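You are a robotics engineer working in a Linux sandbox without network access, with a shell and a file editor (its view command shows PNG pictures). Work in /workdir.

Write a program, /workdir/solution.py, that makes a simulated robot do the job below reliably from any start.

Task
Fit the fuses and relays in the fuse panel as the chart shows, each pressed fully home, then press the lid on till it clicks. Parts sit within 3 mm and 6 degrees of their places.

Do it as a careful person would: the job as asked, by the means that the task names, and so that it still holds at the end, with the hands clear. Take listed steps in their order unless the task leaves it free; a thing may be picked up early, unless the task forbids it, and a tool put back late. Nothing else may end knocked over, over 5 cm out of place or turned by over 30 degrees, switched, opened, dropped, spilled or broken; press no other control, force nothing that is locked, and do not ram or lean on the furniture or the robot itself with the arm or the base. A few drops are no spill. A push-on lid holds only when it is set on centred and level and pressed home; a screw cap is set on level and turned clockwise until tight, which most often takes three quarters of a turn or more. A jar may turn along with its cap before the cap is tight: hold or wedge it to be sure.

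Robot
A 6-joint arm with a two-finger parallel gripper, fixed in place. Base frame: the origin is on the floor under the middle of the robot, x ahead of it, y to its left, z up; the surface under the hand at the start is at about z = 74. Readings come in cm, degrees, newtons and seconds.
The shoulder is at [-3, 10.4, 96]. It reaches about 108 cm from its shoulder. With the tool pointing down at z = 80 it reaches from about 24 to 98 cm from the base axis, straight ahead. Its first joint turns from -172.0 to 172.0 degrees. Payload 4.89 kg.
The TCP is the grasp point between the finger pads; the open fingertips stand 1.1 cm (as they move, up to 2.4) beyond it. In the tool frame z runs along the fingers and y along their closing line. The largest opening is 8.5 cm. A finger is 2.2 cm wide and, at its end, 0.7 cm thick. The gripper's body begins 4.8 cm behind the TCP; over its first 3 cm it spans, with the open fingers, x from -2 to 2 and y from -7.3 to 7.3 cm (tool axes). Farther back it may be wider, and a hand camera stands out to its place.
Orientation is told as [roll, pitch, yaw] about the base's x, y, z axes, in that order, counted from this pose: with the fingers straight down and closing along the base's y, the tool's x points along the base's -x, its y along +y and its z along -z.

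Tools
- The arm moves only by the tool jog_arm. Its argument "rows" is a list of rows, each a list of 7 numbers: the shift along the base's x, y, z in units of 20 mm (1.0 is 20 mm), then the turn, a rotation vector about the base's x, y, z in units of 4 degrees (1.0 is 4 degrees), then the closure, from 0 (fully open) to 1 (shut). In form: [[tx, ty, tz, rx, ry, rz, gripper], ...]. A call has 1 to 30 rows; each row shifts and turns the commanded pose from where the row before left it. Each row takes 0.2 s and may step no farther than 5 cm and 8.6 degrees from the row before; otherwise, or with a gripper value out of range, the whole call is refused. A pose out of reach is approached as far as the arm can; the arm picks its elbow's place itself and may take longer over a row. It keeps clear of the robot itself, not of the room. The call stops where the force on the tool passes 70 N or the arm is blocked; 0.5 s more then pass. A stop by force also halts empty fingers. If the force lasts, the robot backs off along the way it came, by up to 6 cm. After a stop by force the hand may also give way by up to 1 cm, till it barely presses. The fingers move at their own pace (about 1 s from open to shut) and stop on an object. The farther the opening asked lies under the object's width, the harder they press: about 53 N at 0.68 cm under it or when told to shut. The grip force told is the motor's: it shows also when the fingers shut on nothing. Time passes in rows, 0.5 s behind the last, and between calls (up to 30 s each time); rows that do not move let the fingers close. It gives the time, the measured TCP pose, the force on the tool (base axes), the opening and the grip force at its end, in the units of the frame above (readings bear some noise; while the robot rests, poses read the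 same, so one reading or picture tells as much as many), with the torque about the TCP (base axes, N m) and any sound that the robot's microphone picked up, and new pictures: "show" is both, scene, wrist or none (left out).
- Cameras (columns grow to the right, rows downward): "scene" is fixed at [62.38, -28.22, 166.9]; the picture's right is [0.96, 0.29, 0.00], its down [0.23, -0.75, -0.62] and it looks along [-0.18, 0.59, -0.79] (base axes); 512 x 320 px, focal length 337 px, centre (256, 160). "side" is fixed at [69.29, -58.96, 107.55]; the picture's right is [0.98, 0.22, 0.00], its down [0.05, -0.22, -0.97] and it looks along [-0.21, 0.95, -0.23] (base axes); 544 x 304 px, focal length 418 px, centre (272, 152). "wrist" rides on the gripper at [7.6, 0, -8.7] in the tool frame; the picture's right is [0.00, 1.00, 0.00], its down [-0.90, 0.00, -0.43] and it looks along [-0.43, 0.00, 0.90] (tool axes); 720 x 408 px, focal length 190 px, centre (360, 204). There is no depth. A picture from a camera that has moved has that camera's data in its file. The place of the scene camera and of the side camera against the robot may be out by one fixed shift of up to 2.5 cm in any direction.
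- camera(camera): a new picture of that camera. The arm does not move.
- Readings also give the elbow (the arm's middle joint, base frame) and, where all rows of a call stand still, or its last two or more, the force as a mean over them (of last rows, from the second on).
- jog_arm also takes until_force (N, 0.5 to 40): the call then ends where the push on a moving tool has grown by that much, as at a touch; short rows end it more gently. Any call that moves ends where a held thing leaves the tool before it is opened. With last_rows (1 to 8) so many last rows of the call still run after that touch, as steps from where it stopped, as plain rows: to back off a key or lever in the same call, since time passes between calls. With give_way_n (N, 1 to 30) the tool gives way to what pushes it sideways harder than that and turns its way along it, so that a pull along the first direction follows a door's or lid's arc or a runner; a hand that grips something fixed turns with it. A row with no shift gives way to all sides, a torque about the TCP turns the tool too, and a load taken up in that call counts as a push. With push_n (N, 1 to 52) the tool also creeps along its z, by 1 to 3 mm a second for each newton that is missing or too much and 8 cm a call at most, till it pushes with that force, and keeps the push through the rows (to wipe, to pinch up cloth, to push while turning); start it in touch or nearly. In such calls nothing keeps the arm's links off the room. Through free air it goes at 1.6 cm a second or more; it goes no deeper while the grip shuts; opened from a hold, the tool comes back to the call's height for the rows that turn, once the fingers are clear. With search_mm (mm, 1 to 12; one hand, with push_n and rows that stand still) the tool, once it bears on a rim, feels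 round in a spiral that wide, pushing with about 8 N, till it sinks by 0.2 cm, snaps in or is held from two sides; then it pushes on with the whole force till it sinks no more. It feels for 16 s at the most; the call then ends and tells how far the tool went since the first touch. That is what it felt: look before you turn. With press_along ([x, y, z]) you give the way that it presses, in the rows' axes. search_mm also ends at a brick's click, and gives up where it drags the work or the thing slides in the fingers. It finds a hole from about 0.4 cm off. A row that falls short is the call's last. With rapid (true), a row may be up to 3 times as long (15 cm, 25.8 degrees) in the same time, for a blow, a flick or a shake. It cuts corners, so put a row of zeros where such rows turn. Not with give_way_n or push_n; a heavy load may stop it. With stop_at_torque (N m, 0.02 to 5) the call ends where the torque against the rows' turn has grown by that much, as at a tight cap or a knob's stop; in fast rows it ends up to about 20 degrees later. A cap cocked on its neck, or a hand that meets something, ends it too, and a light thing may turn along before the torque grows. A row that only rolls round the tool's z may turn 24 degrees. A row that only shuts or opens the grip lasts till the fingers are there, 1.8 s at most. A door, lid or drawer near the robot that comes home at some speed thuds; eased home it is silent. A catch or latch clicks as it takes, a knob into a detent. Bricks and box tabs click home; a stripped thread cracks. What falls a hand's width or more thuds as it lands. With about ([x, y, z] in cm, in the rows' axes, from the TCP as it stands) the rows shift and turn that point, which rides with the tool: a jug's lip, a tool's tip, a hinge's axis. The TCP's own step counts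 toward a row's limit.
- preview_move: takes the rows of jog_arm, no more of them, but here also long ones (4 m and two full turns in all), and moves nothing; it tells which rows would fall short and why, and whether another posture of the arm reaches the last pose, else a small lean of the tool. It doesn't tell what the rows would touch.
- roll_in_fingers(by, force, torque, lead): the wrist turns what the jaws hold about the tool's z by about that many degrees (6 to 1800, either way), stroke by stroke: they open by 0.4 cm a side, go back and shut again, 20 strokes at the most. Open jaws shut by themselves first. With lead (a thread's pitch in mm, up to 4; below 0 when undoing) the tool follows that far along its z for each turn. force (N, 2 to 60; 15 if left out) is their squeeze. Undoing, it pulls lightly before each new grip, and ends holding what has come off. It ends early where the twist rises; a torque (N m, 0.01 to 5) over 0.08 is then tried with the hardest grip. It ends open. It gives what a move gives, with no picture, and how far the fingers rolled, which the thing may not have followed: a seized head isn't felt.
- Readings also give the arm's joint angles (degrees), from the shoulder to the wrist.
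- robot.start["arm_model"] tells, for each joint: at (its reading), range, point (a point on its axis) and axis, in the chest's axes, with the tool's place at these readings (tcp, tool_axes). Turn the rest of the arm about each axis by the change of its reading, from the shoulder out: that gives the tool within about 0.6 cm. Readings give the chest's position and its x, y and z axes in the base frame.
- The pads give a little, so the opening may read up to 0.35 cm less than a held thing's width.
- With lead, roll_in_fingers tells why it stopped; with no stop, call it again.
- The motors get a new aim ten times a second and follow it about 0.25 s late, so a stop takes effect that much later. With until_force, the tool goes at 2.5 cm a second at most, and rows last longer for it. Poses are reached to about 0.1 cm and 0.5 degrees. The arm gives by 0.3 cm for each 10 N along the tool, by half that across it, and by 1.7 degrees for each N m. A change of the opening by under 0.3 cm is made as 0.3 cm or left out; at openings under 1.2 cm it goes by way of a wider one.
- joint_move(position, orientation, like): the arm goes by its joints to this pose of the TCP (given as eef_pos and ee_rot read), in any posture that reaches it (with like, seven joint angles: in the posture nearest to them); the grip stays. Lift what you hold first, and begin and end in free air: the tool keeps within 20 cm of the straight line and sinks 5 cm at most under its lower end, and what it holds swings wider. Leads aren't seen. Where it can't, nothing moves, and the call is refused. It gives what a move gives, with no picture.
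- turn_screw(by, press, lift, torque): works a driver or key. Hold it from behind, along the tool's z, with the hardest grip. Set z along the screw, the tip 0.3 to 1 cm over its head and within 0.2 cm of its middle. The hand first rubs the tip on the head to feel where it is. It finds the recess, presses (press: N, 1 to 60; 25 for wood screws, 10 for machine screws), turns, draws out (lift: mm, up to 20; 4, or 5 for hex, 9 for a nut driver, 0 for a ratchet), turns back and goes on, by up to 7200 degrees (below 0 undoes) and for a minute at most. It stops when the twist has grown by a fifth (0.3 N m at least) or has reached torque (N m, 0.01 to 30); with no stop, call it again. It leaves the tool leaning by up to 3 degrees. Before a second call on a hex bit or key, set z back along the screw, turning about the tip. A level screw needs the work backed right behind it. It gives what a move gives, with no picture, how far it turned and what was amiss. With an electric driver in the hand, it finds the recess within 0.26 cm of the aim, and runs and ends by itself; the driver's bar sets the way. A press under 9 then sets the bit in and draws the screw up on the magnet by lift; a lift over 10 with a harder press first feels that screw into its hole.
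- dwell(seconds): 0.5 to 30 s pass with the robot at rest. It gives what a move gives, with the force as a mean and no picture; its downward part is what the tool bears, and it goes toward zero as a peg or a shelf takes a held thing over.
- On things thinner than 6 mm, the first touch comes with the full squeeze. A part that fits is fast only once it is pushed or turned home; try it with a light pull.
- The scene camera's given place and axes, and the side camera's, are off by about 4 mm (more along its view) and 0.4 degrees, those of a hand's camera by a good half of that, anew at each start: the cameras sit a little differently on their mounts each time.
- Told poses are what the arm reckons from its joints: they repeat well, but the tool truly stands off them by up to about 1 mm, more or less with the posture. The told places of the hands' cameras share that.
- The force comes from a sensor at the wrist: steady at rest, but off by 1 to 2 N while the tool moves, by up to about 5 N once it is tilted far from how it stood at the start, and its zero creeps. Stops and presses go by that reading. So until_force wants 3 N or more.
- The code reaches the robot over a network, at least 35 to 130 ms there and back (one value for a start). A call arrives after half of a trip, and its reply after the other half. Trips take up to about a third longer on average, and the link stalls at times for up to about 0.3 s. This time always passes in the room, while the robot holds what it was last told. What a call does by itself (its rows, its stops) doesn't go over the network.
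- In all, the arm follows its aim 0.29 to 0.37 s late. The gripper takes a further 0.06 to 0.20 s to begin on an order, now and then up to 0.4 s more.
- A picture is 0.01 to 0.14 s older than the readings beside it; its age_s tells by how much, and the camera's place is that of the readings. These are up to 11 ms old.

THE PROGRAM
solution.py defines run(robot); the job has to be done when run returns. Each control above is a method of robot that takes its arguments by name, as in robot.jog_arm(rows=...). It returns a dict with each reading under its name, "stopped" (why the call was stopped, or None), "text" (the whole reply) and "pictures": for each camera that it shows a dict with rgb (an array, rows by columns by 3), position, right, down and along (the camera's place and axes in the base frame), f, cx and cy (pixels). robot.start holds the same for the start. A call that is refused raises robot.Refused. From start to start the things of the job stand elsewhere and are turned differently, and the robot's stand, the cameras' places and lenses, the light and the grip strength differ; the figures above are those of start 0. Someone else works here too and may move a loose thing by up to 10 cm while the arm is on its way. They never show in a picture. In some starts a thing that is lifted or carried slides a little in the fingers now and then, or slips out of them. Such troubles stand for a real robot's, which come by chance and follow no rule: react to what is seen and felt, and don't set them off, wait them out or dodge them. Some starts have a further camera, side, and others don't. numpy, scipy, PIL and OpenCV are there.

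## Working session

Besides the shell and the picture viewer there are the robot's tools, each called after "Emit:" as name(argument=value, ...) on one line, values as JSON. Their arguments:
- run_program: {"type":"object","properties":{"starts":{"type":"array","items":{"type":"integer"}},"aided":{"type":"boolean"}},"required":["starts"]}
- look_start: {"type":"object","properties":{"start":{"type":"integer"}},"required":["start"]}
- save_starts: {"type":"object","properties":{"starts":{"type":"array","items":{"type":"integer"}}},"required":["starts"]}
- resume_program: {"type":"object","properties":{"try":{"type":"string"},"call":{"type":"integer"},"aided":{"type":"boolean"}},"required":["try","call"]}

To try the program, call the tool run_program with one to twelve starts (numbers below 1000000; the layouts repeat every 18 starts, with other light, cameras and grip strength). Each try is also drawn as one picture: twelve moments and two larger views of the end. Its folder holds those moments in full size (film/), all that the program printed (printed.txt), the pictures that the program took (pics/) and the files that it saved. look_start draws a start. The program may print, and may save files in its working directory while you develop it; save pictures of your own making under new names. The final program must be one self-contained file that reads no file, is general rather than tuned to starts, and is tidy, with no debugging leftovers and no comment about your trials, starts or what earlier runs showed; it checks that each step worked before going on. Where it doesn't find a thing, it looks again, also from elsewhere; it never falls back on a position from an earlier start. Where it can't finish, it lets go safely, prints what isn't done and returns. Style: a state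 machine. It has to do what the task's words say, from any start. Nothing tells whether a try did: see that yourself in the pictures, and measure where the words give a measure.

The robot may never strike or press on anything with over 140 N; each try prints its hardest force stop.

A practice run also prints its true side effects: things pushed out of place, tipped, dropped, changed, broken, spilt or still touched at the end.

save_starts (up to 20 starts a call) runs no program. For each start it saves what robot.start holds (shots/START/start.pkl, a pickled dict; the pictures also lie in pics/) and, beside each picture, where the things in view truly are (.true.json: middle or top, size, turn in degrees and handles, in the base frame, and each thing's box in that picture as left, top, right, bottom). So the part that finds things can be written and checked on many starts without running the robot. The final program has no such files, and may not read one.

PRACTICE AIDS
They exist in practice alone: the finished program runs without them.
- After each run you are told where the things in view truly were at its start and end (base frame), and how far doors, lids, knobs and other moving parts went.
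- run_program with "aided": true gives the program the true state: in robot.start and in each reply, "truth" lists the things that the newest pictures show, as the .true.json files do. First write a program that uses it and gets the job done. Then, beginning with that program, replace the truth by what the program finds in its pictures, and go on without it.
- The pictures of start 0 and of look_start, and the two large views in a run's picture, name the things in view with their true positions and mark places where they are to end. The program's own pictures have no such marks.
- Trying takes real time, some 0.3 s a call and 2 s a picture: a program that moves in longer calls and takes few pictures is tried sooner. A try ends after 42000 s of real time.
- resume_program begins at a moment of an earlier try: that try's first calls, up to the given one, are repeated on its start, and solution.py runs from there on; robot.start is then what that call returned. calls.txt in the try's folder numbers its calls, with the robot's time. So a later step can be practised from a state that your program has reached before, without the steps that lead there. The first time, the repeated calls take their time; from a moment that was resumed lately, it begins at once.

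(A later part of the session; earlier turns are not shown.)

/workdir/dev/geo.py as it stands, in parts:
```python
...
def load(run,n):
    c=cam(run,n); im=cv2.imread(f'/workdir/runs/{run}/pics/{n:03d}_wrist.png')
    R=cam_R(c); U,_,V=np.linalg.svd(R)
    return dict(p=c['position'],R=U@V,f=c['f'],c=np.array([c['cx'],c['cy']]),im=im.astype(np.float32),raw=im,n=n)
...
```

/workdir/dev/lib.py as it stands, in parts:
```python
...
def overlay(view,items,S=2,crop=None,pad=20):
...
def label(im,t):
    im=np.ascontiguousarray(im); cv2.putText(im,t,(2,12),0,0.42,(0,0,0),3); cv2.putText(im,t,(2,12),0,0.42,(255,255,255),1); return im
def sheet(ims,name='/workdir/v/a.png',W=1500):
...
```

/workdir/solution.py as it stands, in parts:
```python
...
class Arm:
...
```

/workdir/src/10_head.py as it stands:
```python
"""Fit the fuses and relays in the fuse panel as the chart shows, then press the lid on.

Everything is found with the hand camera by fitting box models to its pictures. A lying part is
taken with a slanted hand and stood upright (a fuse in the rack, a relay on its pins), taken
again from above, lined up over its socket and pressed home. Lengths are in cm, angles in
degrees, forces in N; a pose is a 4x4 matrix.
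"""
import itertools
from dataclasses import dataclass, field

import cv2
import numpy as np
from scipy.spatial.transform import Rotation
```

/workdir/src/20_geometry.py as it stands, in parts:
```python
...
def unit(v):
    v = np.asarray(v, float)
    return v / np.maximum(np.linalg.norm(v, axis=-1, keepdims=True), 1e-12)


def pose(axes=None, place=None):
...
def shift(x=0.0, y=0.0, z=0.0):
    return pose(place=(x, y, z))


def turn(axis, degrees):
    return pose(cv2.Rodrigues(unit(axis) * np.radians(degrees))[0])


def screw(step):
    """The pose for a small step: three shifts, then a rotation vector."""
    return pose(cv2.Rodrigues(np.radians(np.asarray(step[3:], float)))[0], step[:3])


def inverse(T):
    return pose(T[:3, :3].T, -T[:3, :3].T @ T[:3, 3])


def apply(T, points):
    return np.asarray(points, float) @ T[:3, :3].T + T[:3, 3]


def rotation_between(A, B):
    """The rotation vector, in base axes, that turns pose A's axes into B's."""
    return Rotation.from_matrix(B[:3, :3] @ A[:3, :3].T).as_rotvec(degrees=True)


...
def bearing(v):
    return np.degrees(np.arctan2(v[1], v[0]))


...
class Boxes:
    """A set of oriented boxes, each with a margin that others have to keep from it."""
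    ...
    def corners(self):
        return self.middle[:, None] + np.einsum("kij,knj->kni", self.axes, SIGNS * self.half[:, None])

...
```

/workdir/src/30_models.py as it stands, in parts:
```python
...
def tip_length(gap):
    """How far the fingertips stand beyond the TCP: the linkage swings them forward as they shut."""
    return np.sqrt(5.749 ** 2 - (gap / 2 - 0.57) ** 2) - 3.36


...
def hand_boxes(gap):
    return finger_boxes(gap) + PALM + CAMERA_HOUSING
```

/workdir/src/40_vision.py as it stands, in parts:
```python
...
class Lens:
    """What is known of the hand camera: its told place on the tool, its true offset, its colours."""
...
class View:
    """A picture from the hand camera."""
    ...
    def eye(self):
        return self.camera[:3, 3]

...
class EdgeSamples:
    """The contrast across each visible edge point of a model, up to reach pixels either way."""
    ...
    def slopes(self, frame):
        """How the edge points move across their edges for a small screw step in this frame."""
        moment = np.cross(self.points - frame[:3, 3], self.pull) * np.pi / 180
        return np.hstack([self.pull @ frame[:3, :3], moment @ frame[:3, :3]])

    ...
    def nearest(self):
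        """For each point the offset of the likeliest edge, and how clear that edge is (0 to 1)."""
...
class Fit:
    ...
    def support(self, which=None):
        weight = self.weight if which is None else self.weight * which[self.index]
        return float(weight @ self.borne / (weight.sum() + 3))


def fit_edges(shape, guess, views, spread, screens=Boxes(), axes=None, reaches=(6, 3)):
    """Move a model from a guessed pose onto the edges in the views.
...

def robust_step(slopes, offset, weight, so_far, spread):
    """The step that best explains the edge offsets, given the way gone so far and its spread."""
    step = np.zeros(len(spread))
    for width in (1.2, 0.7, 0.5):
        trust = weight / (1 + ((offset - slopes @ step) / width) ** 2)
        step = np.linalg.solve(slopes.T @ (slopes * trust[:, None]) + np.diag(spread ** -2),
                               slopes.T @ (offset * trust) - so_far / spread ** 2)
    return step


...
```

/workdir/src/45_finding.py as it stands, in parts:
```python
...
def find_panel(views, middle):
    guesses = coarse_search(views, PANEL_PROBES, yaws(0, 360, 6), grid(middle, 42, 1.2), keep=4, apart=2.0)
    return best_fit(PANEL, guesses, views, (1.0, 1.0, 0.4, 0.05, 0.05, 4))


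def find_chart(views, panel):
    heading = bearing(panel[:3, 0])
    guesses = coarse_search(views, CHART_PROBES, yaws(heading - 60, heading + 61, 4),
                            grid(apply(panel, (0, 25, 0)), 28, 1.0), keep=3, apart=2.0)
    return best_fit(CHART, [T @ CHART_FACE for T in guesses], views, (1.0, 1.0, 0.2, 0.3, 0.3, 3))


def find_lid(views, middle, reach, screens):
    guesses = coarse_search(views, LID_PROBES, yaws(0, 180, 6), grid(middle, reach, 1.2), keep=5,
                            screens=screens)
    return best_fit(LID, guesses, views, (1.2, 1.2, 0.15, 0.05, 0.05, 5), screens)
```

View /workdir/start0/pics/000_scene.png

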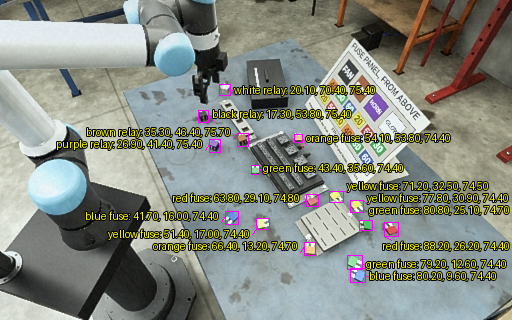

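```bash
cd /workdir; cat dev/ex2.py; python3 -c "
import pickle,numpy as np
np.set_printoptions(precision=3,suppress=True)
s=pickle.load(open('shots/0/start.pkl','rb'))
print({k:v for k,v in s.items() if k not in ('pictures','text')})
print(s['pictures']['wrist'].keys())
"; cat shots/0/pics/000_scene.true.json | head -c 1200; cat runs/004_start0/printed.txt | head -c 3000
```

```text
def run(robot):
    a=Arm(robot)
    PC=np.array([53.8,40.2,79.1]); Y=45.
    def look(target,h,yaw,pitch,roll=0,zmin=83.5,off=0.25):
        R=R_of([roll,pitch,yaw])
        d=R@np.array([-0.43,0,0.9])*1.0+R@np.array([0.9,0,0.43])*off
        d/=np.linalg.norm(d)
        cam=np.array(target)-d*h
        p=cam-R@np.array([7.6,0,-8.7])
        if p[2]<zmin: p=p-d*(zmin-p[2])/-d[2]
        top=max(p[2],a.p[2],88)
        a.go([a.p[0],a.p[1],top]); a.go([p[0],p[1],top],R)
        o=a.go(p,R,hold=3,show='wrist')
        print(np.round(p,2),[roll,pitch,yaw],o['eef_pos'],o['ee_rot'],o['joint angles'])
    ex=rot([0,0,1],Y)@[1,0,0]; ey=rot([0,0,1],Y)@[0,1,0]
    look(PC,16,Y,10)
    look(PC+6*ey+2*ex,10,Y,-5)
    look(PC-6*ey+2*ex,10,Y,-5)
    look(PC-4*ex,10,Y,-25,zmin=84,off=0)
    look(PC+9*ey,12,Y-90,-25,off=0)
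    look(PC,14,Y-90,0)
    look(PC-9*ey,12,Y+90,-25,off=0)
    look(PC,14,Y+90,0)
    look(PC+3*ex,14,Y+165,5)
    F=np.array([70.7,21.7,76.])
    look(F,12,Y+90,0,zmin=81)
    look(F,12,Y,-15,zmin=81,off=0.1)
    look(F,12,Y-90,0,zmin=84)
    Q=np.array([29.8,56.2,76.])
    look(Q,12,Y,-10,zmin=81,off=0.1)
    look(Q,12,Y+90,0,zmin=84)
    L=np.array([35.5,77,79.5])
    look(L,16,Y+30,-20,zmin=87,off=0.1)
    look(L,16,Y+100,-5,zmin=87,off=0.1)
    # relay from several sides
    P=np.array([26.9,41.4,75.4])
    look(P,9,84,-30,zmin=78.5,off=0.0)
    look(P,9,-6,-30,zmin=79.5,off=0.0)
    look(P,9,174,-30,zmin=79.5,off=0.0)
    a.go([a.p[0],a.p[1],92]); a.go([45,20,92],R_of([0,0,60]))
    P=np.array([41.7,16,74.4])
    look(P,9,61,-20,zmin=77.5,off=0.0)
    look(P,9,-29,-20,zmin=77.5,off=0.0)
    a.go([a.p[0],a.p[1],94]); 
    # the hand seen by the side camera
    for yaw,g in [(12,0),(12,1),(-78,1),(-78,0.6),(-78,0),(102,0)]:
        a.go([62,-26,90],R_of([0,0,yaw]),g,hold=8); o=a.pic('side'); a.pic('wrist'); print(o['eef_pos'],o['finger_gap'])
    # touch the table
    a.go([58,5,80],R_of([0,0,30]),1,hold=6)
    for g in (1,0.66,0.45,0):
        a.go([58,5,77.5],None,g,hold=8)
        o=a.go([58,5,74.5],None,g,step=0.1,until_force=4); print('TOUCH',g,o['text'])
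        o=robot.dwell(seconds=0.5); print(o['text'])
    a.go([58,5,85])
    a.save()
{'stopped': None, 'clock': 0.0, 'eef_pos': [29.66, 38.16, 103.55], 'ee_rot': [0.0, 0.1, 0.1], 'contact_force': [0.0, 0.0, 0.0], 'torque': [0.0, 0.0, 0.0], 'finger_gap': 8.51, 'grasp_force': 0.1, 'joint angles': [40.8, -6.6, 0.0, 112.1, 105.4, 90.0, 40.8], 'elbow': [1.79, -2.71, 138.2], 'chest position': [-0.01, 0.0, 96.01], 'chest axes': [[1.0, 0.0002, 0.0], [-0.0002, 1.0, 0.0], [0.0, 0.0, 1.0]], 'arm_model': {'at': [40.81, -6.65, 0.0, 112.11, 105.41, 89.98, 40.75], 'range': [[-170.0, 170.0], [-95.0, 112.0], [0.0, 0.0], [2.0, 164.0], [-66.0, 273.0], [-170.0, 170.0], [-175.0, 175.0]], 'point': [[6.0, 0.0, 0.0], [-3.02, 10.45, 0.0], [-3.02, 10.45, 0.0], [1.82, -2.69, 42.21], [30.41, 22.01, 31.76], [22.11, 31.62, 31.76], [29.67, 38.15, 21.75]], 'axis': [[0.0, 0.0, 1.0], [-0.6535, 0.7569, 0.0], [0.0, 0.0, 0.0], [-0.6535, 0.7569, 0.0], [0.6535, -0.7569, 0.0], [-0.7569, -0.6535, 0.0011], [-0.001, -0.0004, -1.0]], 'slides': [False, False, False, False, False, False, False], 'tcp': [29.66, 38.14, 7.54], 'tool_axes': [[-1.0, -0.001, 0.001], [-0.001, 1.0, -0.0004], [-0.001, -0.0004, -1.0]]}}
dict_keys(['position', 'right', 'down', 'along', 'f', 'cx', 'cy', 'age_s', 'rgb'])
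{"time_s": 0.0, "things": [{"name": "black relay", "centre": [17.3, 53.8, 75.4], "size": [2.8, 2.8, 3.8], "yaw": 133.0, "tilt": 90, "foot_top_z": [74.0, 76.8], "box": [198, 110, 208, 122]}, {"name": "brown relay", "centre": [35.3, 46.4, 75.7], "size": [2.8, 2.8, 3.8], "yaw": -135.0, "tilt": 91, "foot_top_z": [74.0, 77.3], "box": [237, 133, 248, 146]}, {"name": "purple relay", "centre": [26.9, 41.4, 75.4], "size": [2.8, 2.8, 3.8], "yaw": 84.0, "tilt": 90, "foot_top_z": [74.0, 76.8], "box": [209, 139, 220, 152]}, {"name": "white relay", "centre": [20.1, 70.4, 75.4], "size": [2.8, 2.8, 3.8], "yaw": 176.0, "tilt": 90, "foot_top_z": [74.0, 76.8], "box": [219, 84, 230, 95]}, {"name": "orange fuse", "centre": [54.1, 53.8, 74.4], "size": [2.9, 0.9, 3.4], "yaw": 18.0, "tilt": 90, "foot_top_z": [74.0, 74.9], "box": [294, 134, 302, 142]}, {"name": "green fuse", "centre": [80.8, 25.1, 74.7], "size": [2.9, 0.9, 3.4], "yaw": 104.0, "tilt": 97, "foot_top_z": [74.0, 75.5], "box": [359, 220, 372, 230]}, {"name": "blue fuse", "centre": [41.7, 16.0, 74.4], "size": [2.9, 0.9, 3.4], "yaw": 151.0, "tilt": 90, "foot_top_z": [74.0, 74.9], "box": [225, 211, 238, 224]}, {"name": "yellow fuse", "centre": [51[57.73 44.13 85.21] [0, 10, 45.0] [57.72, 44.1, 85.19] [-0.1, 9.9, 44.9] [30.0, 38.5, 0.0, 79.7, 108.7, 92.6, -14.7]
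[54.26 49.15 83.5 ] [0, -5, 45.0] [54.25, 49.13, 83.47] [0.1, -5.2, 44.9] [33.9, 35.1, 0.0, 92.8, 132.9, 88.9, -11.0]
[62.75 40.66 83.5 ] [0, -5, 45.0] [62.75, 40.65, 83.51] [-0.1, -4.9, 45.0] [24.0, 36.2, 0.0, 90.7, 131.5, 88.3, -21.0]
[50.22 36.62 84.  ] [0, -25, 45.0] [50.24, 36.65, 83.97] [-0.2, -24.9, 44.9] [22.1, 21.8, 0.0, 126.9, 172.0, 80.8, -20.9]
[47.11 46.89 83.5 ] [0, -25, -45.0] [47.12, 46.97, 83.49] [0.1, -25.2, -44.9] [45.9, 33.2, 0.0, 98.6, 131.5, 115.2, 90.9]
[57.2  36.8  84.12] [0, 0, -45.0] [57.26, 36.85, 84.11] [0.1, 0.0, -44.9] [23.4, 29.8, 0.0, 99.0, 128.9, 89.9, 68.3]
[60.49 33.51 83.5 ] [0, -25, 135.0] [60.44, 33.63, 83.5] [0.0, -24.9, 135.0] [11.7, 34.8, 0.0, 91.1, 111.5, 69.4, -126.0]
[50.4  43.6  84.12] [0, 0, 135.0] [50.37, 43.78, 84.06] [0.0, -0.3, 135.1] [32.1, 29.0, 0.0, 100.4, 129.3, 89.8, -103.0]
[51.39 39.71 83.68] [0, 5, 210.0] [51.22, 40.21, 83.68] [-0.2, 4.6, -155.6] [28.9, 26.3, 0.0, 107.5, 138.4, 90.1, -175.5]
[67.3 25.1 81. ] [0, 0, 135.0] [67.12, 25.65, 80.98] [0.4, -0.5, 129.5] [11.0, 36.1, 0.0, 93.7, 129.1, 89.8, -118.5]
[71.86 22.86 81.  ] [0, -15, 45.0] [71.65, 23.28, 81.02] [1.7, -15.3, 39.4] [4.9, 36.4, 0.0, 99.0, 147.1, 80.0, -33.7]
[73.67 18.73 84.  ] [0, 0, -45.0] [73.49, 19.29, 84.0] [0.3, -0.3, -50.6] [5.0, 37.6, 0.0, 85.6, 123.7, 90.0, 55.6]
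[31.2 57.6 81. ] [0, -10, 45.0] [31.02, 58.09, 81.0] [1.5, -10.4, 39.2] [55.0, 31.0, 0.0, 107.7, 149.1, 91.4, 15.5]
[26.83 59.17 84.  ] [0, 0, 135.0] [26.7, 59.7, 83.98] [0.5, -0.3, 129.4] [58.4, 30.0, 0.0, 98.7, 128.4, 89.5, -70.9]
[35.3  76.24 87.  ] [0, -20, 75.0] [35.19, 76.72, 87.0] [2.7, -20.2, 68.9] [57.9, 44.0, 0.0, 77.1, 140.4, 83.6, -10.4]
[34.55 77.66 87.  ] [0, -5, 145.0] [34.47, 78.16, 86.99] [1.1, -5.3, 139.3] [59.1, 53.0, 0.0, 52.4, 105.3, 84.6, -80.2]
[27.   42.37 78.5 ] [0, -30, 84] [26.89, 42.86, 78.45] [3.6, -30.2, 77.5] [35.7, 25.3, 0.0, 145.2, 191.5, 67.6, -38.6]
[26.42 41.45 79.5 ] [0, -30, -6] [26.21, 41.88, 79.48] [3.8, -30.2, -12.7] [61.6, 24.6, 0.0, 134.2, 171.8, 117.7, 70.0]
[27.38 41.35 79.5 ] [0, -30, 174] [27.16, 41.9, 79.5] [3.8, -29.9, 167.4] [36.1, 23.7, 0.0, 117.3, 117.4, 70.8, -136.4]
[42.32 17.12 77.5 ] [0, -20, 61] [42.05, 17.72, 77.49] [2.5, -20.1, 54.9] [-5.6, 15.9, 0.0, 150.2, 174.0, 71.3, -59.6]
[42.82 15.38 77.5 ] [0, -20, -29] [42.58, 16.05, 77.54] [2.6, -20.0, -35.0] [12.0, 20.4, 0.0, 147.5, 183.8, 102.6, 44.7]
Traceback (most recent call last):
  File "solution.py", line 86, in run
    a.go([62,-26,90],R_of([0,0,yaw]),g,hold=8); o=a.pic('side'); a.pic('wrist'); print(o['eef_pos'],o['finger_gap'])
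                                                                                       ~^^
```

```bash
cd /workdir/dev; python3 -c "
from lib import *
ims=[]
for i in range(18):
    s=pickle.load(open(f'/workdir/shots/{i}/start.pkl','rb'))
    ims.append(label(cv2.resize(s['pictures']['wrist']['rgb'][...,::-1],None,fx=0.52,fy=0.52,interpolation=cv2.INTER_AREA),str(i)))
sheet(ims,W=1520)
"
```

```text
(no output)
```

View /workdir/v/a.png

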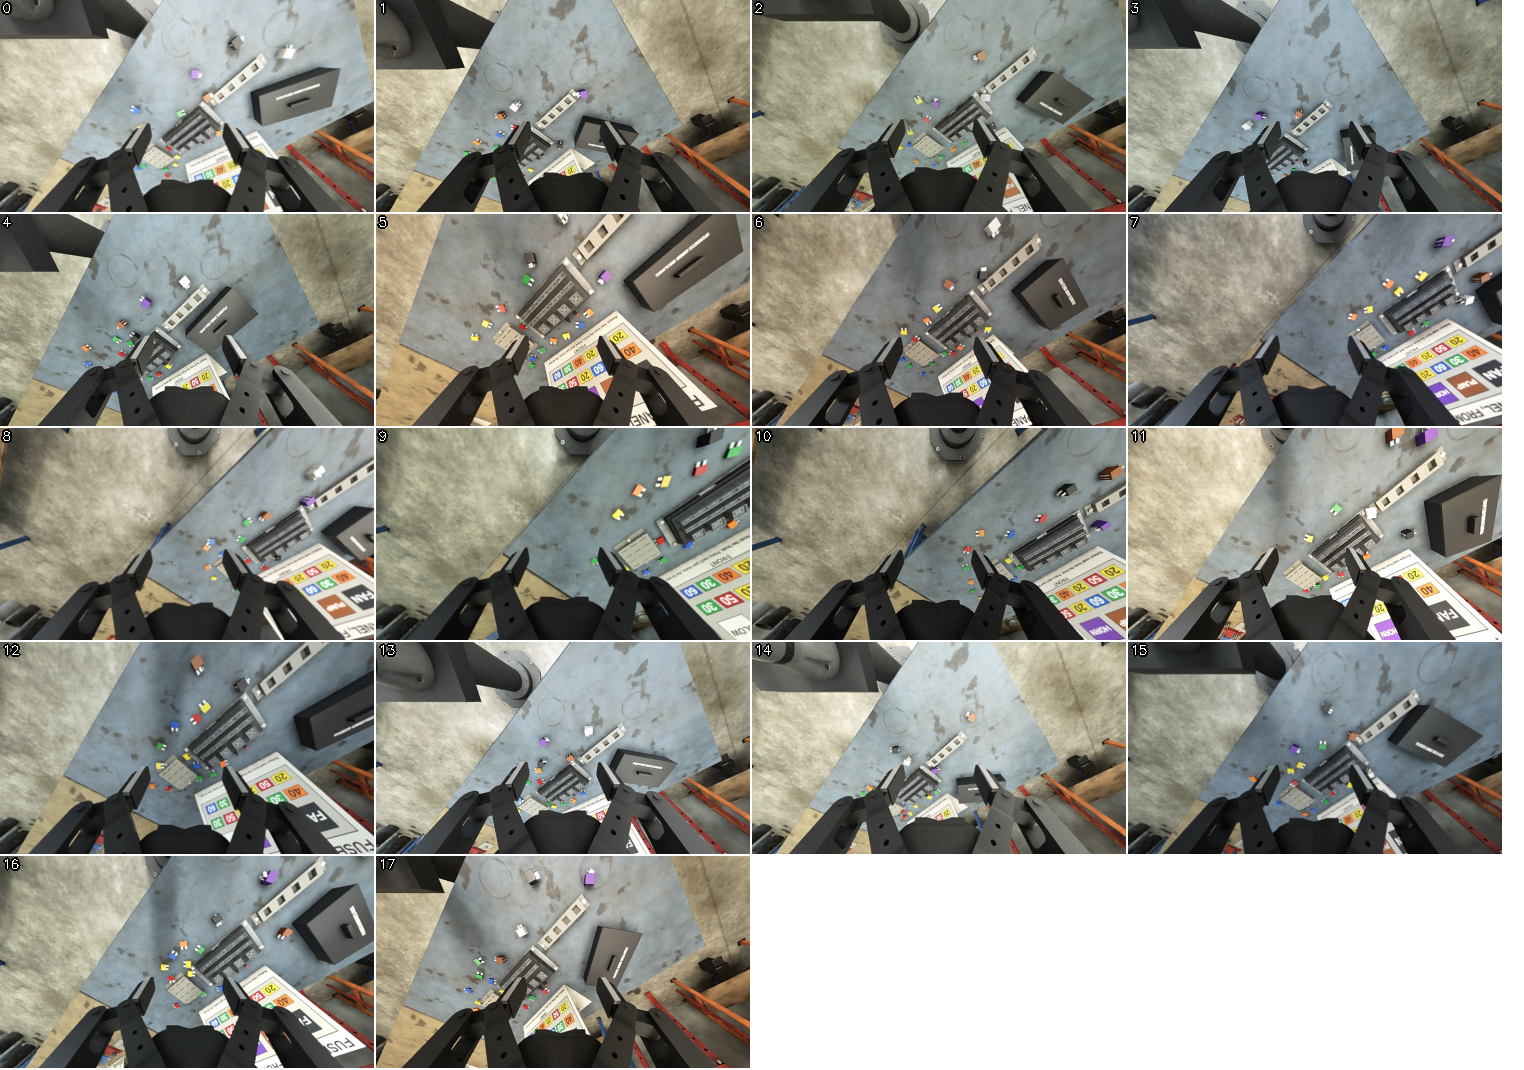

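```bash
cd /workdir/dev; cat > truth.py <<'E'
import json,glob
def truth_parts(i):
    seen={}
    for f in sorted(glob.glob(f'/workdir/shots/{i}/pics/*.true.json')):
        for t in json.load(open(f))['things']: seen[(t['name'],tuple(t['centre']))]=t
    return list(seen.values())
E
python3 -c "
from lib import *
from truth import *
R=pickle.load(open('rough.pkl','rb'))
S=4.2; ims=[]
col=dict(red=(0,0,255),orange=(0,140,255),yellow=(0,220,220),green=(0,180,0),blue=(255,60,0),black=(0,0,0),brown=(30,70,140),purple=(200,0,160),white=(160,160,160))
for i in range(18):
    p,c,l=R[i]; im=np.full((250,490,3),245,np.uint8); inv=inverse(p)
    px=lambda P:np.round((apply(inv,P)[...,:2]*(1,-1)+(58,33))*S).astype(np.int32)
    def draw(b,cc):
        for k in b.corners(): cv2.polylines(im,[cv2.convexHull(px(k))],True,cc,1)
    draw(PANEL.solid[:1].at(p),(90,90,90)); draw(CHART.solid.at(c),(200,0,200)); draw(LID.solid.at(l),(0,120,0))
    for k,v in RACKS_ON_PANEL.items(): draw(k.solid[:2].at(p@v),(90,90,90))
    for r in (90,):
        a=np.radians(np.arange(-40,100,2)); cv2.polylines(im,[px(np.c_[6+r*np.cos(a),r*np.sin(a),74+0*a])],False,(200,200,100),1)
    cv2.circle(im,tuple(int(x) for x in px(np.array([6,0,74.]))),5,(0,0,0),-1)
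    tp=truth_parts(i)
    for t in tp:
        cn,kind=t['name'].split(); sh=FUSE if kind=='fuse' else RELAY
        T=shift(*t['centre'])@turn(Z,t['yaw']-(90 if kind=='relay' else 0)+(0 if kind=='fuse' else 180))@turn(X,90)@shift(z=-(sh.size[2]-sh.pin_length)/2)
        draw(sh.solid.at(T),col[cn])
    ims.append(label(im,f'{i} n={len(tp)}'))
sheet(ims,W=1480)
"
```

```text
(no output)
```

View /workdir/v/a.png

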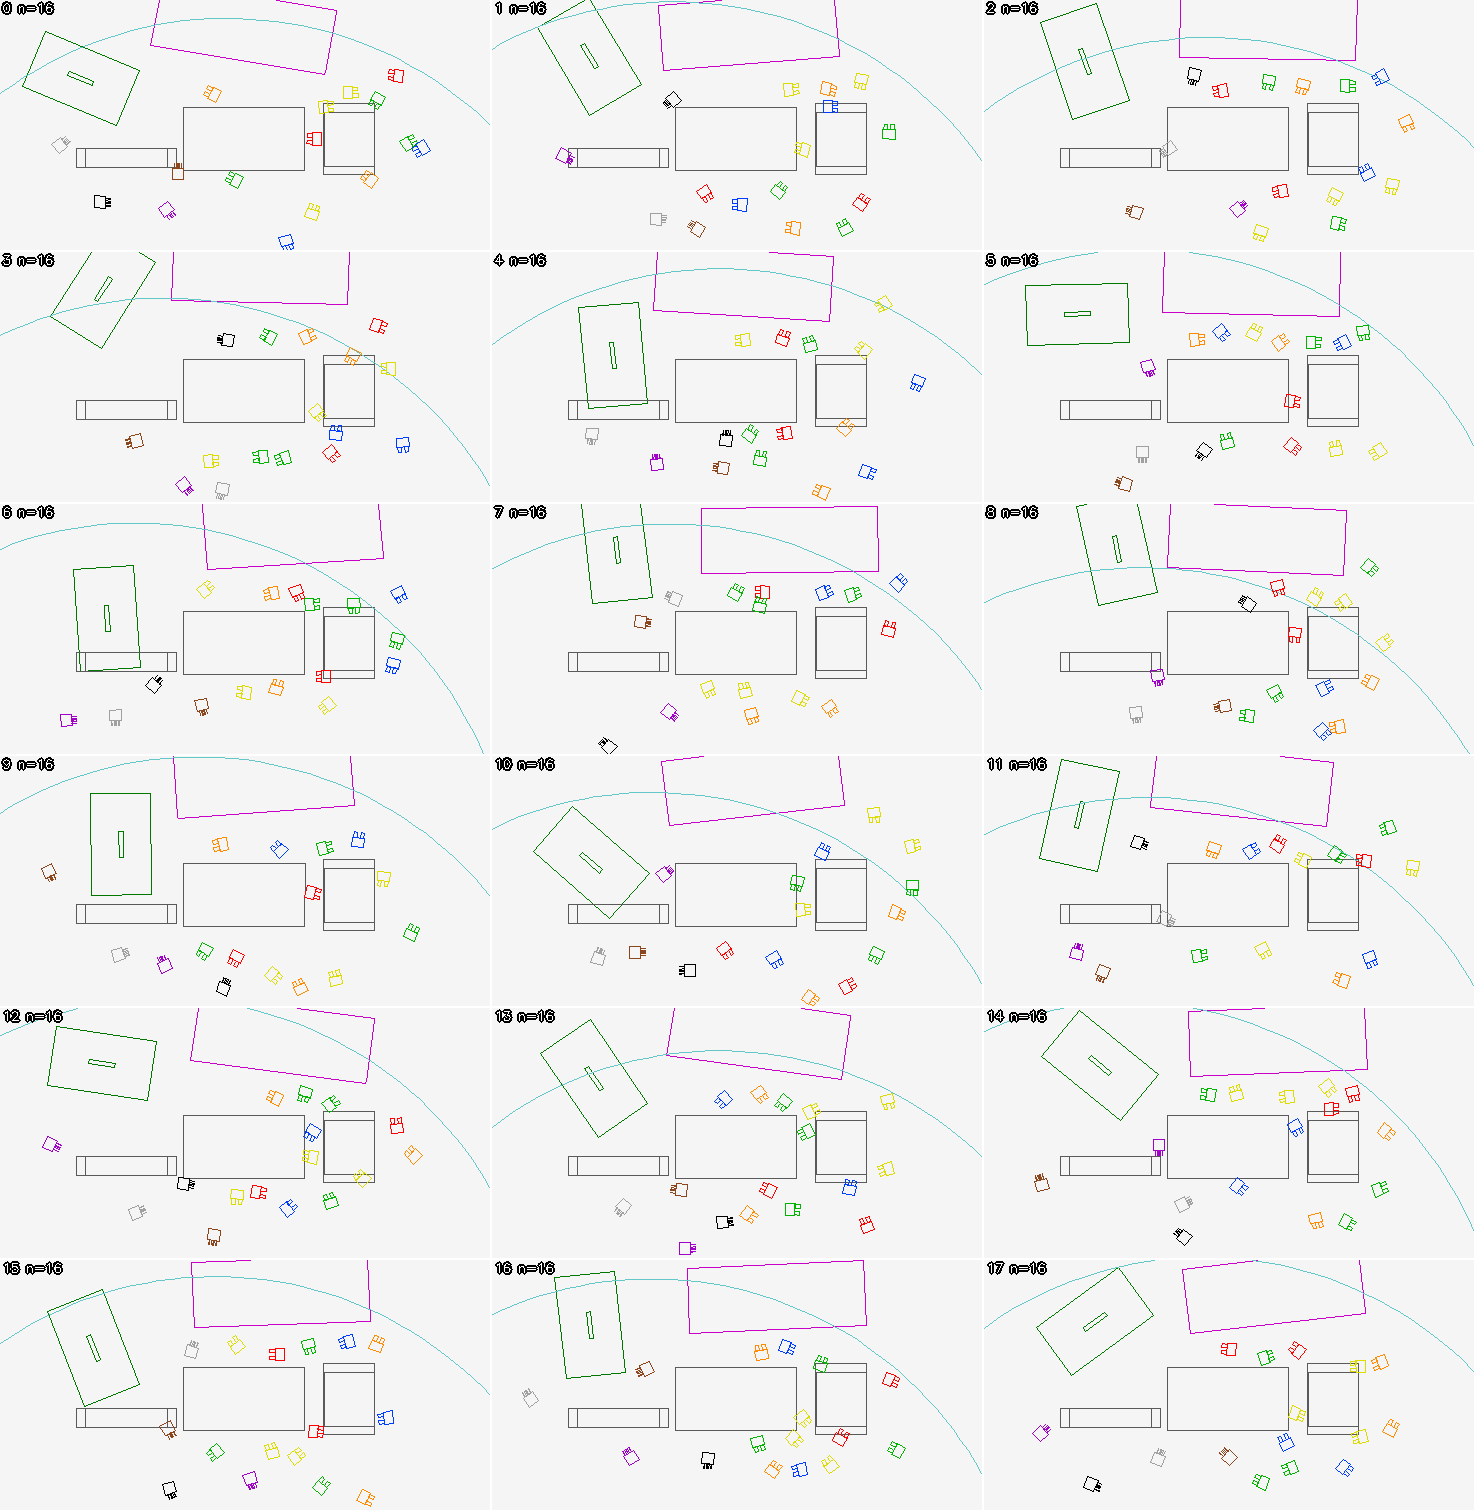

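```bash
cd /workdir; cat >> src/45_finding.py <<'E'


def calibrate(lens, views, panel, height_spread):
    """Fit the panel's pose and the camera's true place on the hand together; gives the pose."""
    things = {PANEL: np.eye(4), **RACKS_ON_PANEL}
    spread = np.array([1, 1, height_spread, 0.02, 0.02, 2, 0.3, 0.3, 0.5, 0.3, 0.3, 0.3])
    gone = np.zeros(12)
    alone = [fit_edges(PANEL, panel, [view], (0.8, 0.8, 0.6, 0.3, 0.3, 1.5), reaches=(10, 5, 3)).pose
             for view in views]
    for sweep in range(5):
        rows = []
        for (view, own), (shape, relative) in itertools.product(zip(views, alone), things.items()):
            if sweep > 0 or shape is PANEL:
                T = (panel if sweep else own) @ relative
                edges = EdgeSamples(shape, T, view, PANEL.solid.at(T @ inverse(relative)), 2.5)
                offset, clear = edges.nearest()
                offset += ((edges.points - apply(panel @ relative, shape.points[edges.index])) * edges.pull).sum(1)
                rows.append(np.c_[edges.slopes(panel), -edges.slopes(view.camera), offset, clear * edges.weight])
        rows = np.vstack(rows)
        step = robust_step(rows[:, :12], rows[:, 12], 0.1 * rows[:, 13], gone, spread, (20, 5, 1.2, 0.7, 0.5))
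        panel, lens.offset, gone = panel @ screw(step[:6]), lens.offset @ screw(step[6:]), gone + step
    return panel
E
python3 - <<'E'
p='/workdir/src/40_vision.py'; s=open(p).read()
s=s.replace("def robust_step(slopes, offset, weight, so_far, spread):","def robust_step(slopes, offset, weight, so_far, spread, widths=(1.2, 0.7, 0.5)):").replace("    for width in (1.2, 0.7, 0.5):\n","    for width in widths:\n")
open(p,'w').write(s)
E
cat > src/55_scene.py <<'E'

# ---------------------------------------------------------------------------------------------
# What is known of the scene
# ---------------------------------------------------------------------------------------------

TABLE_ABOUT = 74.0


@dataclass(eq=False)
class Part:
    shape: PartShape
    colour: str
    pose: np.ndarray
    socket: int = None
    tries: int = 0

    @property
    def name(self):
        return f"{self.colour} {'fuse' if self.shape is FUSE else 'relay'}"

    @property
    def middle(self):
        return apply(self.pose, self.shape.middle)


class Scene:
    def __init__(self):
        self.table = TABLE_ABOUT
        self.panel = self.chart = self.lid = None
        self.parts = []

    def fixtures(self):
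        boxes = PANEL.solid.at(self.panel)
        for rack, relative in RACKS_ON_PANEL.items():
            boxes += rack.solid.at(self.panel @ relative)
        if self.chart is not None:
            boxes += CHART.solid.at(self.chart, 0.8) + CHART_LEG.at(self.chart @ inverse(CHART_FACE), 0.8)
        return boxes

    def things(self, without=None):
        """Everything that stands on the table, but for one part or the lid."""
        boxes = self.fixtures()
        if self.lid is not None and without is not LID:
            boxes += LID.solid.at(self.lid, 0.3)
        for part in self.parts:
            if part is not without:
                boxes += part.shape.solid.at(part.pose)
        return boxes

    def obstacles(self, without=None):
        return self.things(without) + Boxes.of((-200, 200, -200, 200, self.table - 50, self.table))
E
cat > src/60_looking.py <<'E'

# ---------------------------------------------------------------------------------------------
# Choosing where to look from
# ---------------------------------------------------------------------------------------------

SIGHT = turn(Y, -14)[:3, :3] @ Z
VIEW_CHANGES = sorted(itertools.product(range(-180, 180, 20), (0, 12, 24, 36, 48), (0, 3, 6, 10, 16)),
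                      key=lambda change: abs(change[0]) / 30 + change[1] / 16 + change[2] / 4)


def viewpoints(arm, scene, target, distance, yaw, pitch=0.0):
    """Free poses from which the hand camera sees the target, those most like the wish first."""
    obstacles, body = scene.obstacles(), hand_boxes(arm.gap) + arm.load
    tipping = cross(unit((target - arm.kinematics.base) * (1, 1, 0)), Z)
    for more_yaw, lean, farther in VIEW_CHANGES:
        axes = (turn(tipping, lean) @ tool_pose(None, 0, pitch, yaw + more_yaw))[:3, :3]
        T = pose(axes, target - axes @ ((distance + farther) * SIGHT + arm.lens.mount[:3, 3]))
        if arm.room(T, body, obstacles) > 1.2:
            yield T


def look_from(arm, scene, poses):
    """A picture from the first of these poses that the arm gets to."""
    for T in itertools.islice(poses, 12):
        try:
            arm.travel(T, scene.obstacles(), scene.table)
            return arm.picture()
        except Blocked:
            continue
    raise Blocked("no place to look from")
E
cat > dev/tail_log.py <<'E'

import pickle, time
np.set_printoptions(precision=2, suppress=True, linewidth=160)
LOG = []
class Spy:
    def __init__(s, robot): s.r = robot; s.start = robot.start; s.Refused = robot.Refused; s.n = 0; s.last = robot.start; s.gap = robot.start['finger_gap']; s.pics = 0
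    def __getattr__(s, name):
        def call(**k):
            o = getattr(s.r, name)(**k); s.n += 1; s.last = o; s.gap = o.get('finger_gap', s.gap)
            if 'wrist' in o['pictures']:
                s.pics += 1; LOG.append(dict(n=s.n, pic=s.pics, gap=s.gap, cam={k: v for k, v in o['pictures']['wrist'].items() if k != 'rgb'}, truth=o.get('truth'), tag=TAG[0]))
            return o
        return call
TAG = ['']
E
cat > dev/ex4.py <<'E'

def run(robot):
    robot = Spy(robot)
    try: explore(robot)
    finally: pickle.dump(dict(log=LOG, start={k: v for k, v in robot.start.items()}, res=RES), open('log.pkl', 'wb'))
RES = {}
def explore(robot):
    arm, scene = Arm(robot), Scene()
    base = arm.kinematics.base
    views = []
    TAG[0] = 'over'
    bs = (-10, 25, 60) if bearing(arm.pose[:3, 3] - base) < 25 else (60, 25, -10)
    for b in bs:
        place = apply(turn(Z, b), (46, 0, scene.table + 34)) + base * (1, 1, 0)
        arm.travel(tool_pose(place, 0, -14, b), Boxes(), scene.table + 19); views.append(arm.picture())
    t = time.time()
    p = find_panel(views, apply(turn(Z, 25), (62, 0, scene.table)) + base * (1, 1, 0)); scene.panel = p.pose
    c = find_chart(views, p.pose); scene.chart = c.pose
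    l = find_lid(views, apply(p.pose, (-25, 10, 0)), 35, scene.fixtures()); scene.lid = l.pose
    print('found', p.support(), c.support(), l.support(), time.time() - t)
    front = bearing(scene.panel[:3, 1])
    TAG[0] = 'cal'; views = []
    for x, yaw, pitch in ((0, 0, -25), (-4, -90, 0), (-4, -150, 0), (8, -90, -25), (8, 0, 10), (8, 90, -25), (4, 130, 0)):
        views.append(look_from(arm, scene, viewpoints(arm, scene, apply(scene.panel, (x, 0, 4)), 19, front + yaw, pitch)))
    t = time.time(); scene.panel = calibrate(arm.lens, views, scene.panel, 1.0); scene.table = scene.panel[2, 3]
    print('cal', scene.panel[:3, 3], arm.lens.offset[:3, 3], rotation_between(np.eye(4), arm.lens.offset), time.time() - t)
    TAG[0] = 'chart'
    v = look_from(arm, scene, viewpoints(arm, scene, apply(scene.chart, (0, 14, 0)), 30, front, -35))
    scene.chart = fit_edges(CHART, scene.chart, [v], (1, 1, .2, .3, .3, 3), reaches=(10, 5, 3)).pose
    TAG[0] = 'survey'
    for x, y in [(x, 11) for x in (-36, -12, 12, 34)] + [(x, -17) for x in (34, 12, -12, -36)]:
        look_from(arm, scene, viewpoints(arm, scene, apply(scene.panel, (x, y, 0)), 28, front, 5))
    RES.update(panel=scene.panel, chart=scene.chart, lid=scene.lid, offset=arm.lens.offset)
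    seen = {}
    for e in LOG:
        for th in e['truth'] or []: seen = {k: v for k, v in seen.items() if not (k[0] == th['name'] and np.linalg.norm(np.subtract(k[1], th['centre'])) < 1)}; seen[th['name'], tuple(th['centre'])] = th
    things = sorted(seen.values(), key=lambda th: apply(inverse(scene.panel), th['centre'])[0])
    spots = [apply(scene.panel, (x, y, 0)) for x in range(-20, 20, 3) for y in range(-24, -12, 3)]
    spot = max(spots, key=lambda s: min(np.linalg.norm(s - th['centre']) for th in things))
    arm.travel(tool_pose(spot + 4 * Z, 0, 0, front), scene.obstacles(), scene.table, 2.9); arm.grip(2.9)
    arm.move(tool_pose(spot + 2.9 * Z, 0, 0, front)); arm.feel(tool_pose(spot + 1.5 * Z, 0, 0, front), 0.06, 4); arm.follow([], rest=3)
    RES['touch'] = arm.pose[2, 3] - tip_length(arm.gap); print('touch', RES['touch'], arm.force)
    arm.move(shift(z=5) @ arm.pose); arm.grip(8.5)
    for th in things:
        TAG[0] = 'close ' + th['name']
        for yaw, pitch in ((-45, -12), (45, -12)):
            look_from(arm, scene, viewpoints(arm, scene, np.array(th['centre']), 18, front + yaw, pitch))
    print('calls', robot.n, 'pics', robot.pics)
E
cat > build.sh <<'E'
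#!/bin/bash
# ./build.sh [dev tails...]
cd /workdir; (for f in src/*.py "$@"; do cat $f; [ $f != src/10_head.py ] && echo; done) | cat -s > /tmp/s.py
python3 - <<'P'
import re
s=open('/tmp/s.py').read()
s=re.sub(r'\n+(?=(def |class |@dataclass|# -----.*\n# \w))',lambda m:'\n\n\n',s)
s=re.sub(r'(@dataclass[^\n]*)\n+',r'\1\n',s)
out=[];lines=s.split('\n');top=''
for i,l in enumerate(lines):
    if l and not l[0].isspace() and not l.startswith((')',']')):
        if top.startswith(('def ','class ')) and out[-1]=='' and out[-2]!='': out.append('')
        top=l
    out.append(l)
open('/workdir/solution.py','w').write('\n'.join(out).rstrip()+'\n')
P
python3 -m py_compile solution.py && wc -l solution.py
E
chmod +x build.sh; ./build.sh dev/tail_log.py dev/ex4.py
```

```text
950 solution.py
```

Emit:
run_program(starts=[0,8], aided=true)

```text
start 0: the program ran to its end; ended at 240 s after 110 calls; force stops 0; side effects: none; picture: runs/006_start0/film.png
truly, at the start (base frame, cm): black relay middle [17.3, 53.8, 75.4], turned 133.0 degrees; brown relay middle [35.3, 46.4, 75.7], turned -135.0 degrees; purple relay middle [26.9, 41.4, 75.4], turned 84.0 degrees; white relay middle [20.1, 70.4, 75.4], turned 176.0 degrees; orange fuse middle [54.1, 53.8, 74.4], turned 18.0 degrees; green fuse middle [80.8, 25.1, 74.7], turned 104.0 degrees; blue fuse middle [41.7, 16.0, 74.4], turned 151.0 degrees; yellow fuse middle [51.4, 17.0, 74.4], turned -61.0 degrees; red fuse middle [88.2, 26.2, 74.4], turned 39.0 degrees; green fuse middle [43.4, 35.6, 74.4], turned 18.0 degrees; yellow fuse middle [77.8, 30.9, 74.4], turned -134.0 degrees; red fuse middle [63.8, 29.1, 74.8], turned 45.0 degrees; yellow fuse middle [71.2, 32.5, 74.5], turned -132.0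 degrees; orange fuse middle [66.4, 13.2, 74.7], turned 9.0 degrees; green fuse middle [79.2, 12.6, 74.4], turned -103.0 degrees; blue fuse middle [80.2, 9.6, 74.4], turned 77.0 degrees
truly, at the end (base frame, cm): black relay middle [17.3, 53.8, 75.4], turned 133.0 degrees; brown relay middle [35.3, 46.4, 75.7], turned -135.0 degrees; purple relay middle [26.9, 41.4, 75.4], turned 84.0 degrees; white relay middle [20.1, 70.4, 75.4], turned 176.0 degrees; orange fuse middle [54.1, 53.8, 74.4], turned 18.0 degrees; green fuse middle [80.8, 25.1, 74.7], turned 104.0 degrees; blue fuse middle [41.7, 16.0, 74.4], turned 151.0 degrees; yellow fuse middle [51.4, 17.0, 74.4], turned -61.0 degrees; red fuse middle [88.2, 26.2, 74.4], turned 39.0 degrees; green fuse middle [43.4, 35.6, 74.4], turned 18.0 degrees; yellow fuse middle [77.8, 30.9, 74.4], turned -134.0 degrees; red fuse middle [63.8, 29.1, 74.8], turned 45.0 degrees; yellow fuse middle [71.2, 32.5, 74.5], turned -132.0 degrees; orange fuse middle [66.4, 13.2, 74.7], turned 9.0 degrees; green fuse middle [79.2, 12.6, 74.4], turned -103.0 degrees; blue fuse middle [80.2, 9.6, 74.4], turned 77.0 degrees
found 0.7432566924165258 0.8597285354571369 0.833397361061116 1.8569879531860352
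cal [52.95 39.57 74.04] [-0.01 -0.07  0.37] [0.12 0.09 0.08] 0.47217655181884766
touch 74.02347808953405 [-1.08  0.46  0.54]
calls 110 pics 51

start 8: the program ran to its end; ended at 247 s after 110 calls; force stops 0; side effects: none; picture: runs/006_start8/film.png
truly, at the start (base frame, cm): black relay middle [81.5, 39.5, 75.4], turned -80.0 degrees; brown relay middle [59.9, 26.5, 75.4], turned -35.0 degrees; purple relay middle [54.0, 42.2, 75.4], turned 54.0 degrees; white relay middle [44.1, 39.7, 75.4], turned 51.0 degrees; orange fuse middle [88.7, 5.5, 74.4], turned 17.0 degrees; green fuse middle [108.1, 24.6, 74.4], turned -178.0 degrees; blue fuse middle [80.2, 12.2, 74.5], turned -109.0 degrees; yellow fuse middle [94.1, 29.0, 74.4], turned -80.0 degrees; red fuse middle [89.2, 36.8, 74.4], turned 148.0 degrees; green fuse middle [62.4, 20.7, 74.4], turned 40.0 degrees; yellow fuse middle [97.7, 23.3, 74.5], turned 81.0 degrees; red fuse middle [84.1, 26.1, 74.4], turned 130.0 degrees; yellow fuse middle [97.9, 9.6, 74.4], turned -96.0 degrees; orange fuse middle [75.6, 3.6, 74.4], turned 52.0 degrees; green fuse middle [71.0, 19.6, 74.4], turned 167.0 degrees; blue fuse middle [72.4, 5.3, 74.4], turned 178.0 degrees
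truly, at the end (base frame, cm): black relay middle [81.5, 39.5, 75.4], turned -80.0 degrees; brown relay middle [59.9, 26.5, 75.4], turned -35.0 degrees; purple relay middle [54.0, 42.2, 75.4], turned 54.0 degrees; white relay middle [44.1, 39.7, 75.4], turned 51.0 degrees; orange fuse middle [88.7, 5.5, 74.4], turned 17.0 degrees; green fuse middle [108.1, 24.6, 74.4], turned -178.0 degrees; blue fuse middle [80.2, 12.2, 74.5], turned -109.0 degrees; yellow fuse middle [94.1, 29.0, 74.4], turned -80.0 degrees; red fuse middle [89.2, 36.8, 74.4], turned 148.0 degrees; green fuse middle [62.4, 20.7, 74.4], turned 40.0 degrees; yellow fuse middle [97.7, 23.3, 74.5], turned 81.0 degrees; red fuse middle [84.1, 26.1, 74.4], turned 130.0 degrees; yellow fuse middle [97.9, 9.6, 74.4], turned -96.0 degrees; orange fuse middle [75.6, 3.6, 74.4], turned 52.0 degrees; green fuse middle [71.0, 19.6, 74.4], turned 167.0 degrees; blue fuse middle [72.4, 5.3, 74.4], turned 178.0 degrees
found 0.6440055645456036 0.7792589029936727 0.6979543107182092 1.9553210735321045
cal [70.68 36.03 74.03] [-0.01  0.06  0.2 ] [-0.05  0.06  0.24] 0.46063804626464844
touch 74.01109376728229 [-0.11 -0.12  0.43]
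calls 110 pics 51
```

```bash
cd /workdir; cat >> dev/lib.py <<'E'
from PIL import Image
def load_run(folder):
    d=pickle.load(open(f'{folder}/log.pkl','rb')); lens=Lens(d['start']); lens.offset=d['res'].get('offset',np.eye(4))
    files=sorted(glob.glob(f'{folder}/pics/*_wrist.png')); files=files[len(files)-len(d['log']):]
    views=[]
    for e,f in zip(d['log'],files):
        v=View(lens,dict(e['cam'],rgb=np.array(Image.open(f))),e['gap']); v.tag=e['tag']; v.truth=e['truth']; v.n=e['n']; views.append(v)
    return d,lens,views
def true_pose(t):
    sh=FUSE if 'fuse' in t['name'] else RELAY
    return sh,shift(*t['centre'])@turn(Z,t['yaw']-(90 if sh is RELAY else 0))@turn(X,t['tilt'])@shift(z=-(sh.size[2]-sh.pin_length)/2)
E
ls runs/006_start0/pics | head -8; cd dev; python3 -c "
from lib import *
d,lens,V=load_run('/workdir/runs/006_start8'); r=d['res']
items=[(PANEL,r['panel'],(0,0,255)),(CHART,r['chart'],(255,0,255)),(LID,r['lid'],(0,255,0))]
ims=[label(cv2.resize(overlay(v,items,1),None,fx=0.52,fy=0.52,interpolation=cv2.INTER_AREA),v.tag) for v in V[:28]]
sheet(ims,W=1520)
"
```

```text
000_scene.json
000_scene.png
000_side.json
000_side.png
000_wrist.json
000_wrist.png
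002_wrist.json
002_wrist.png
```

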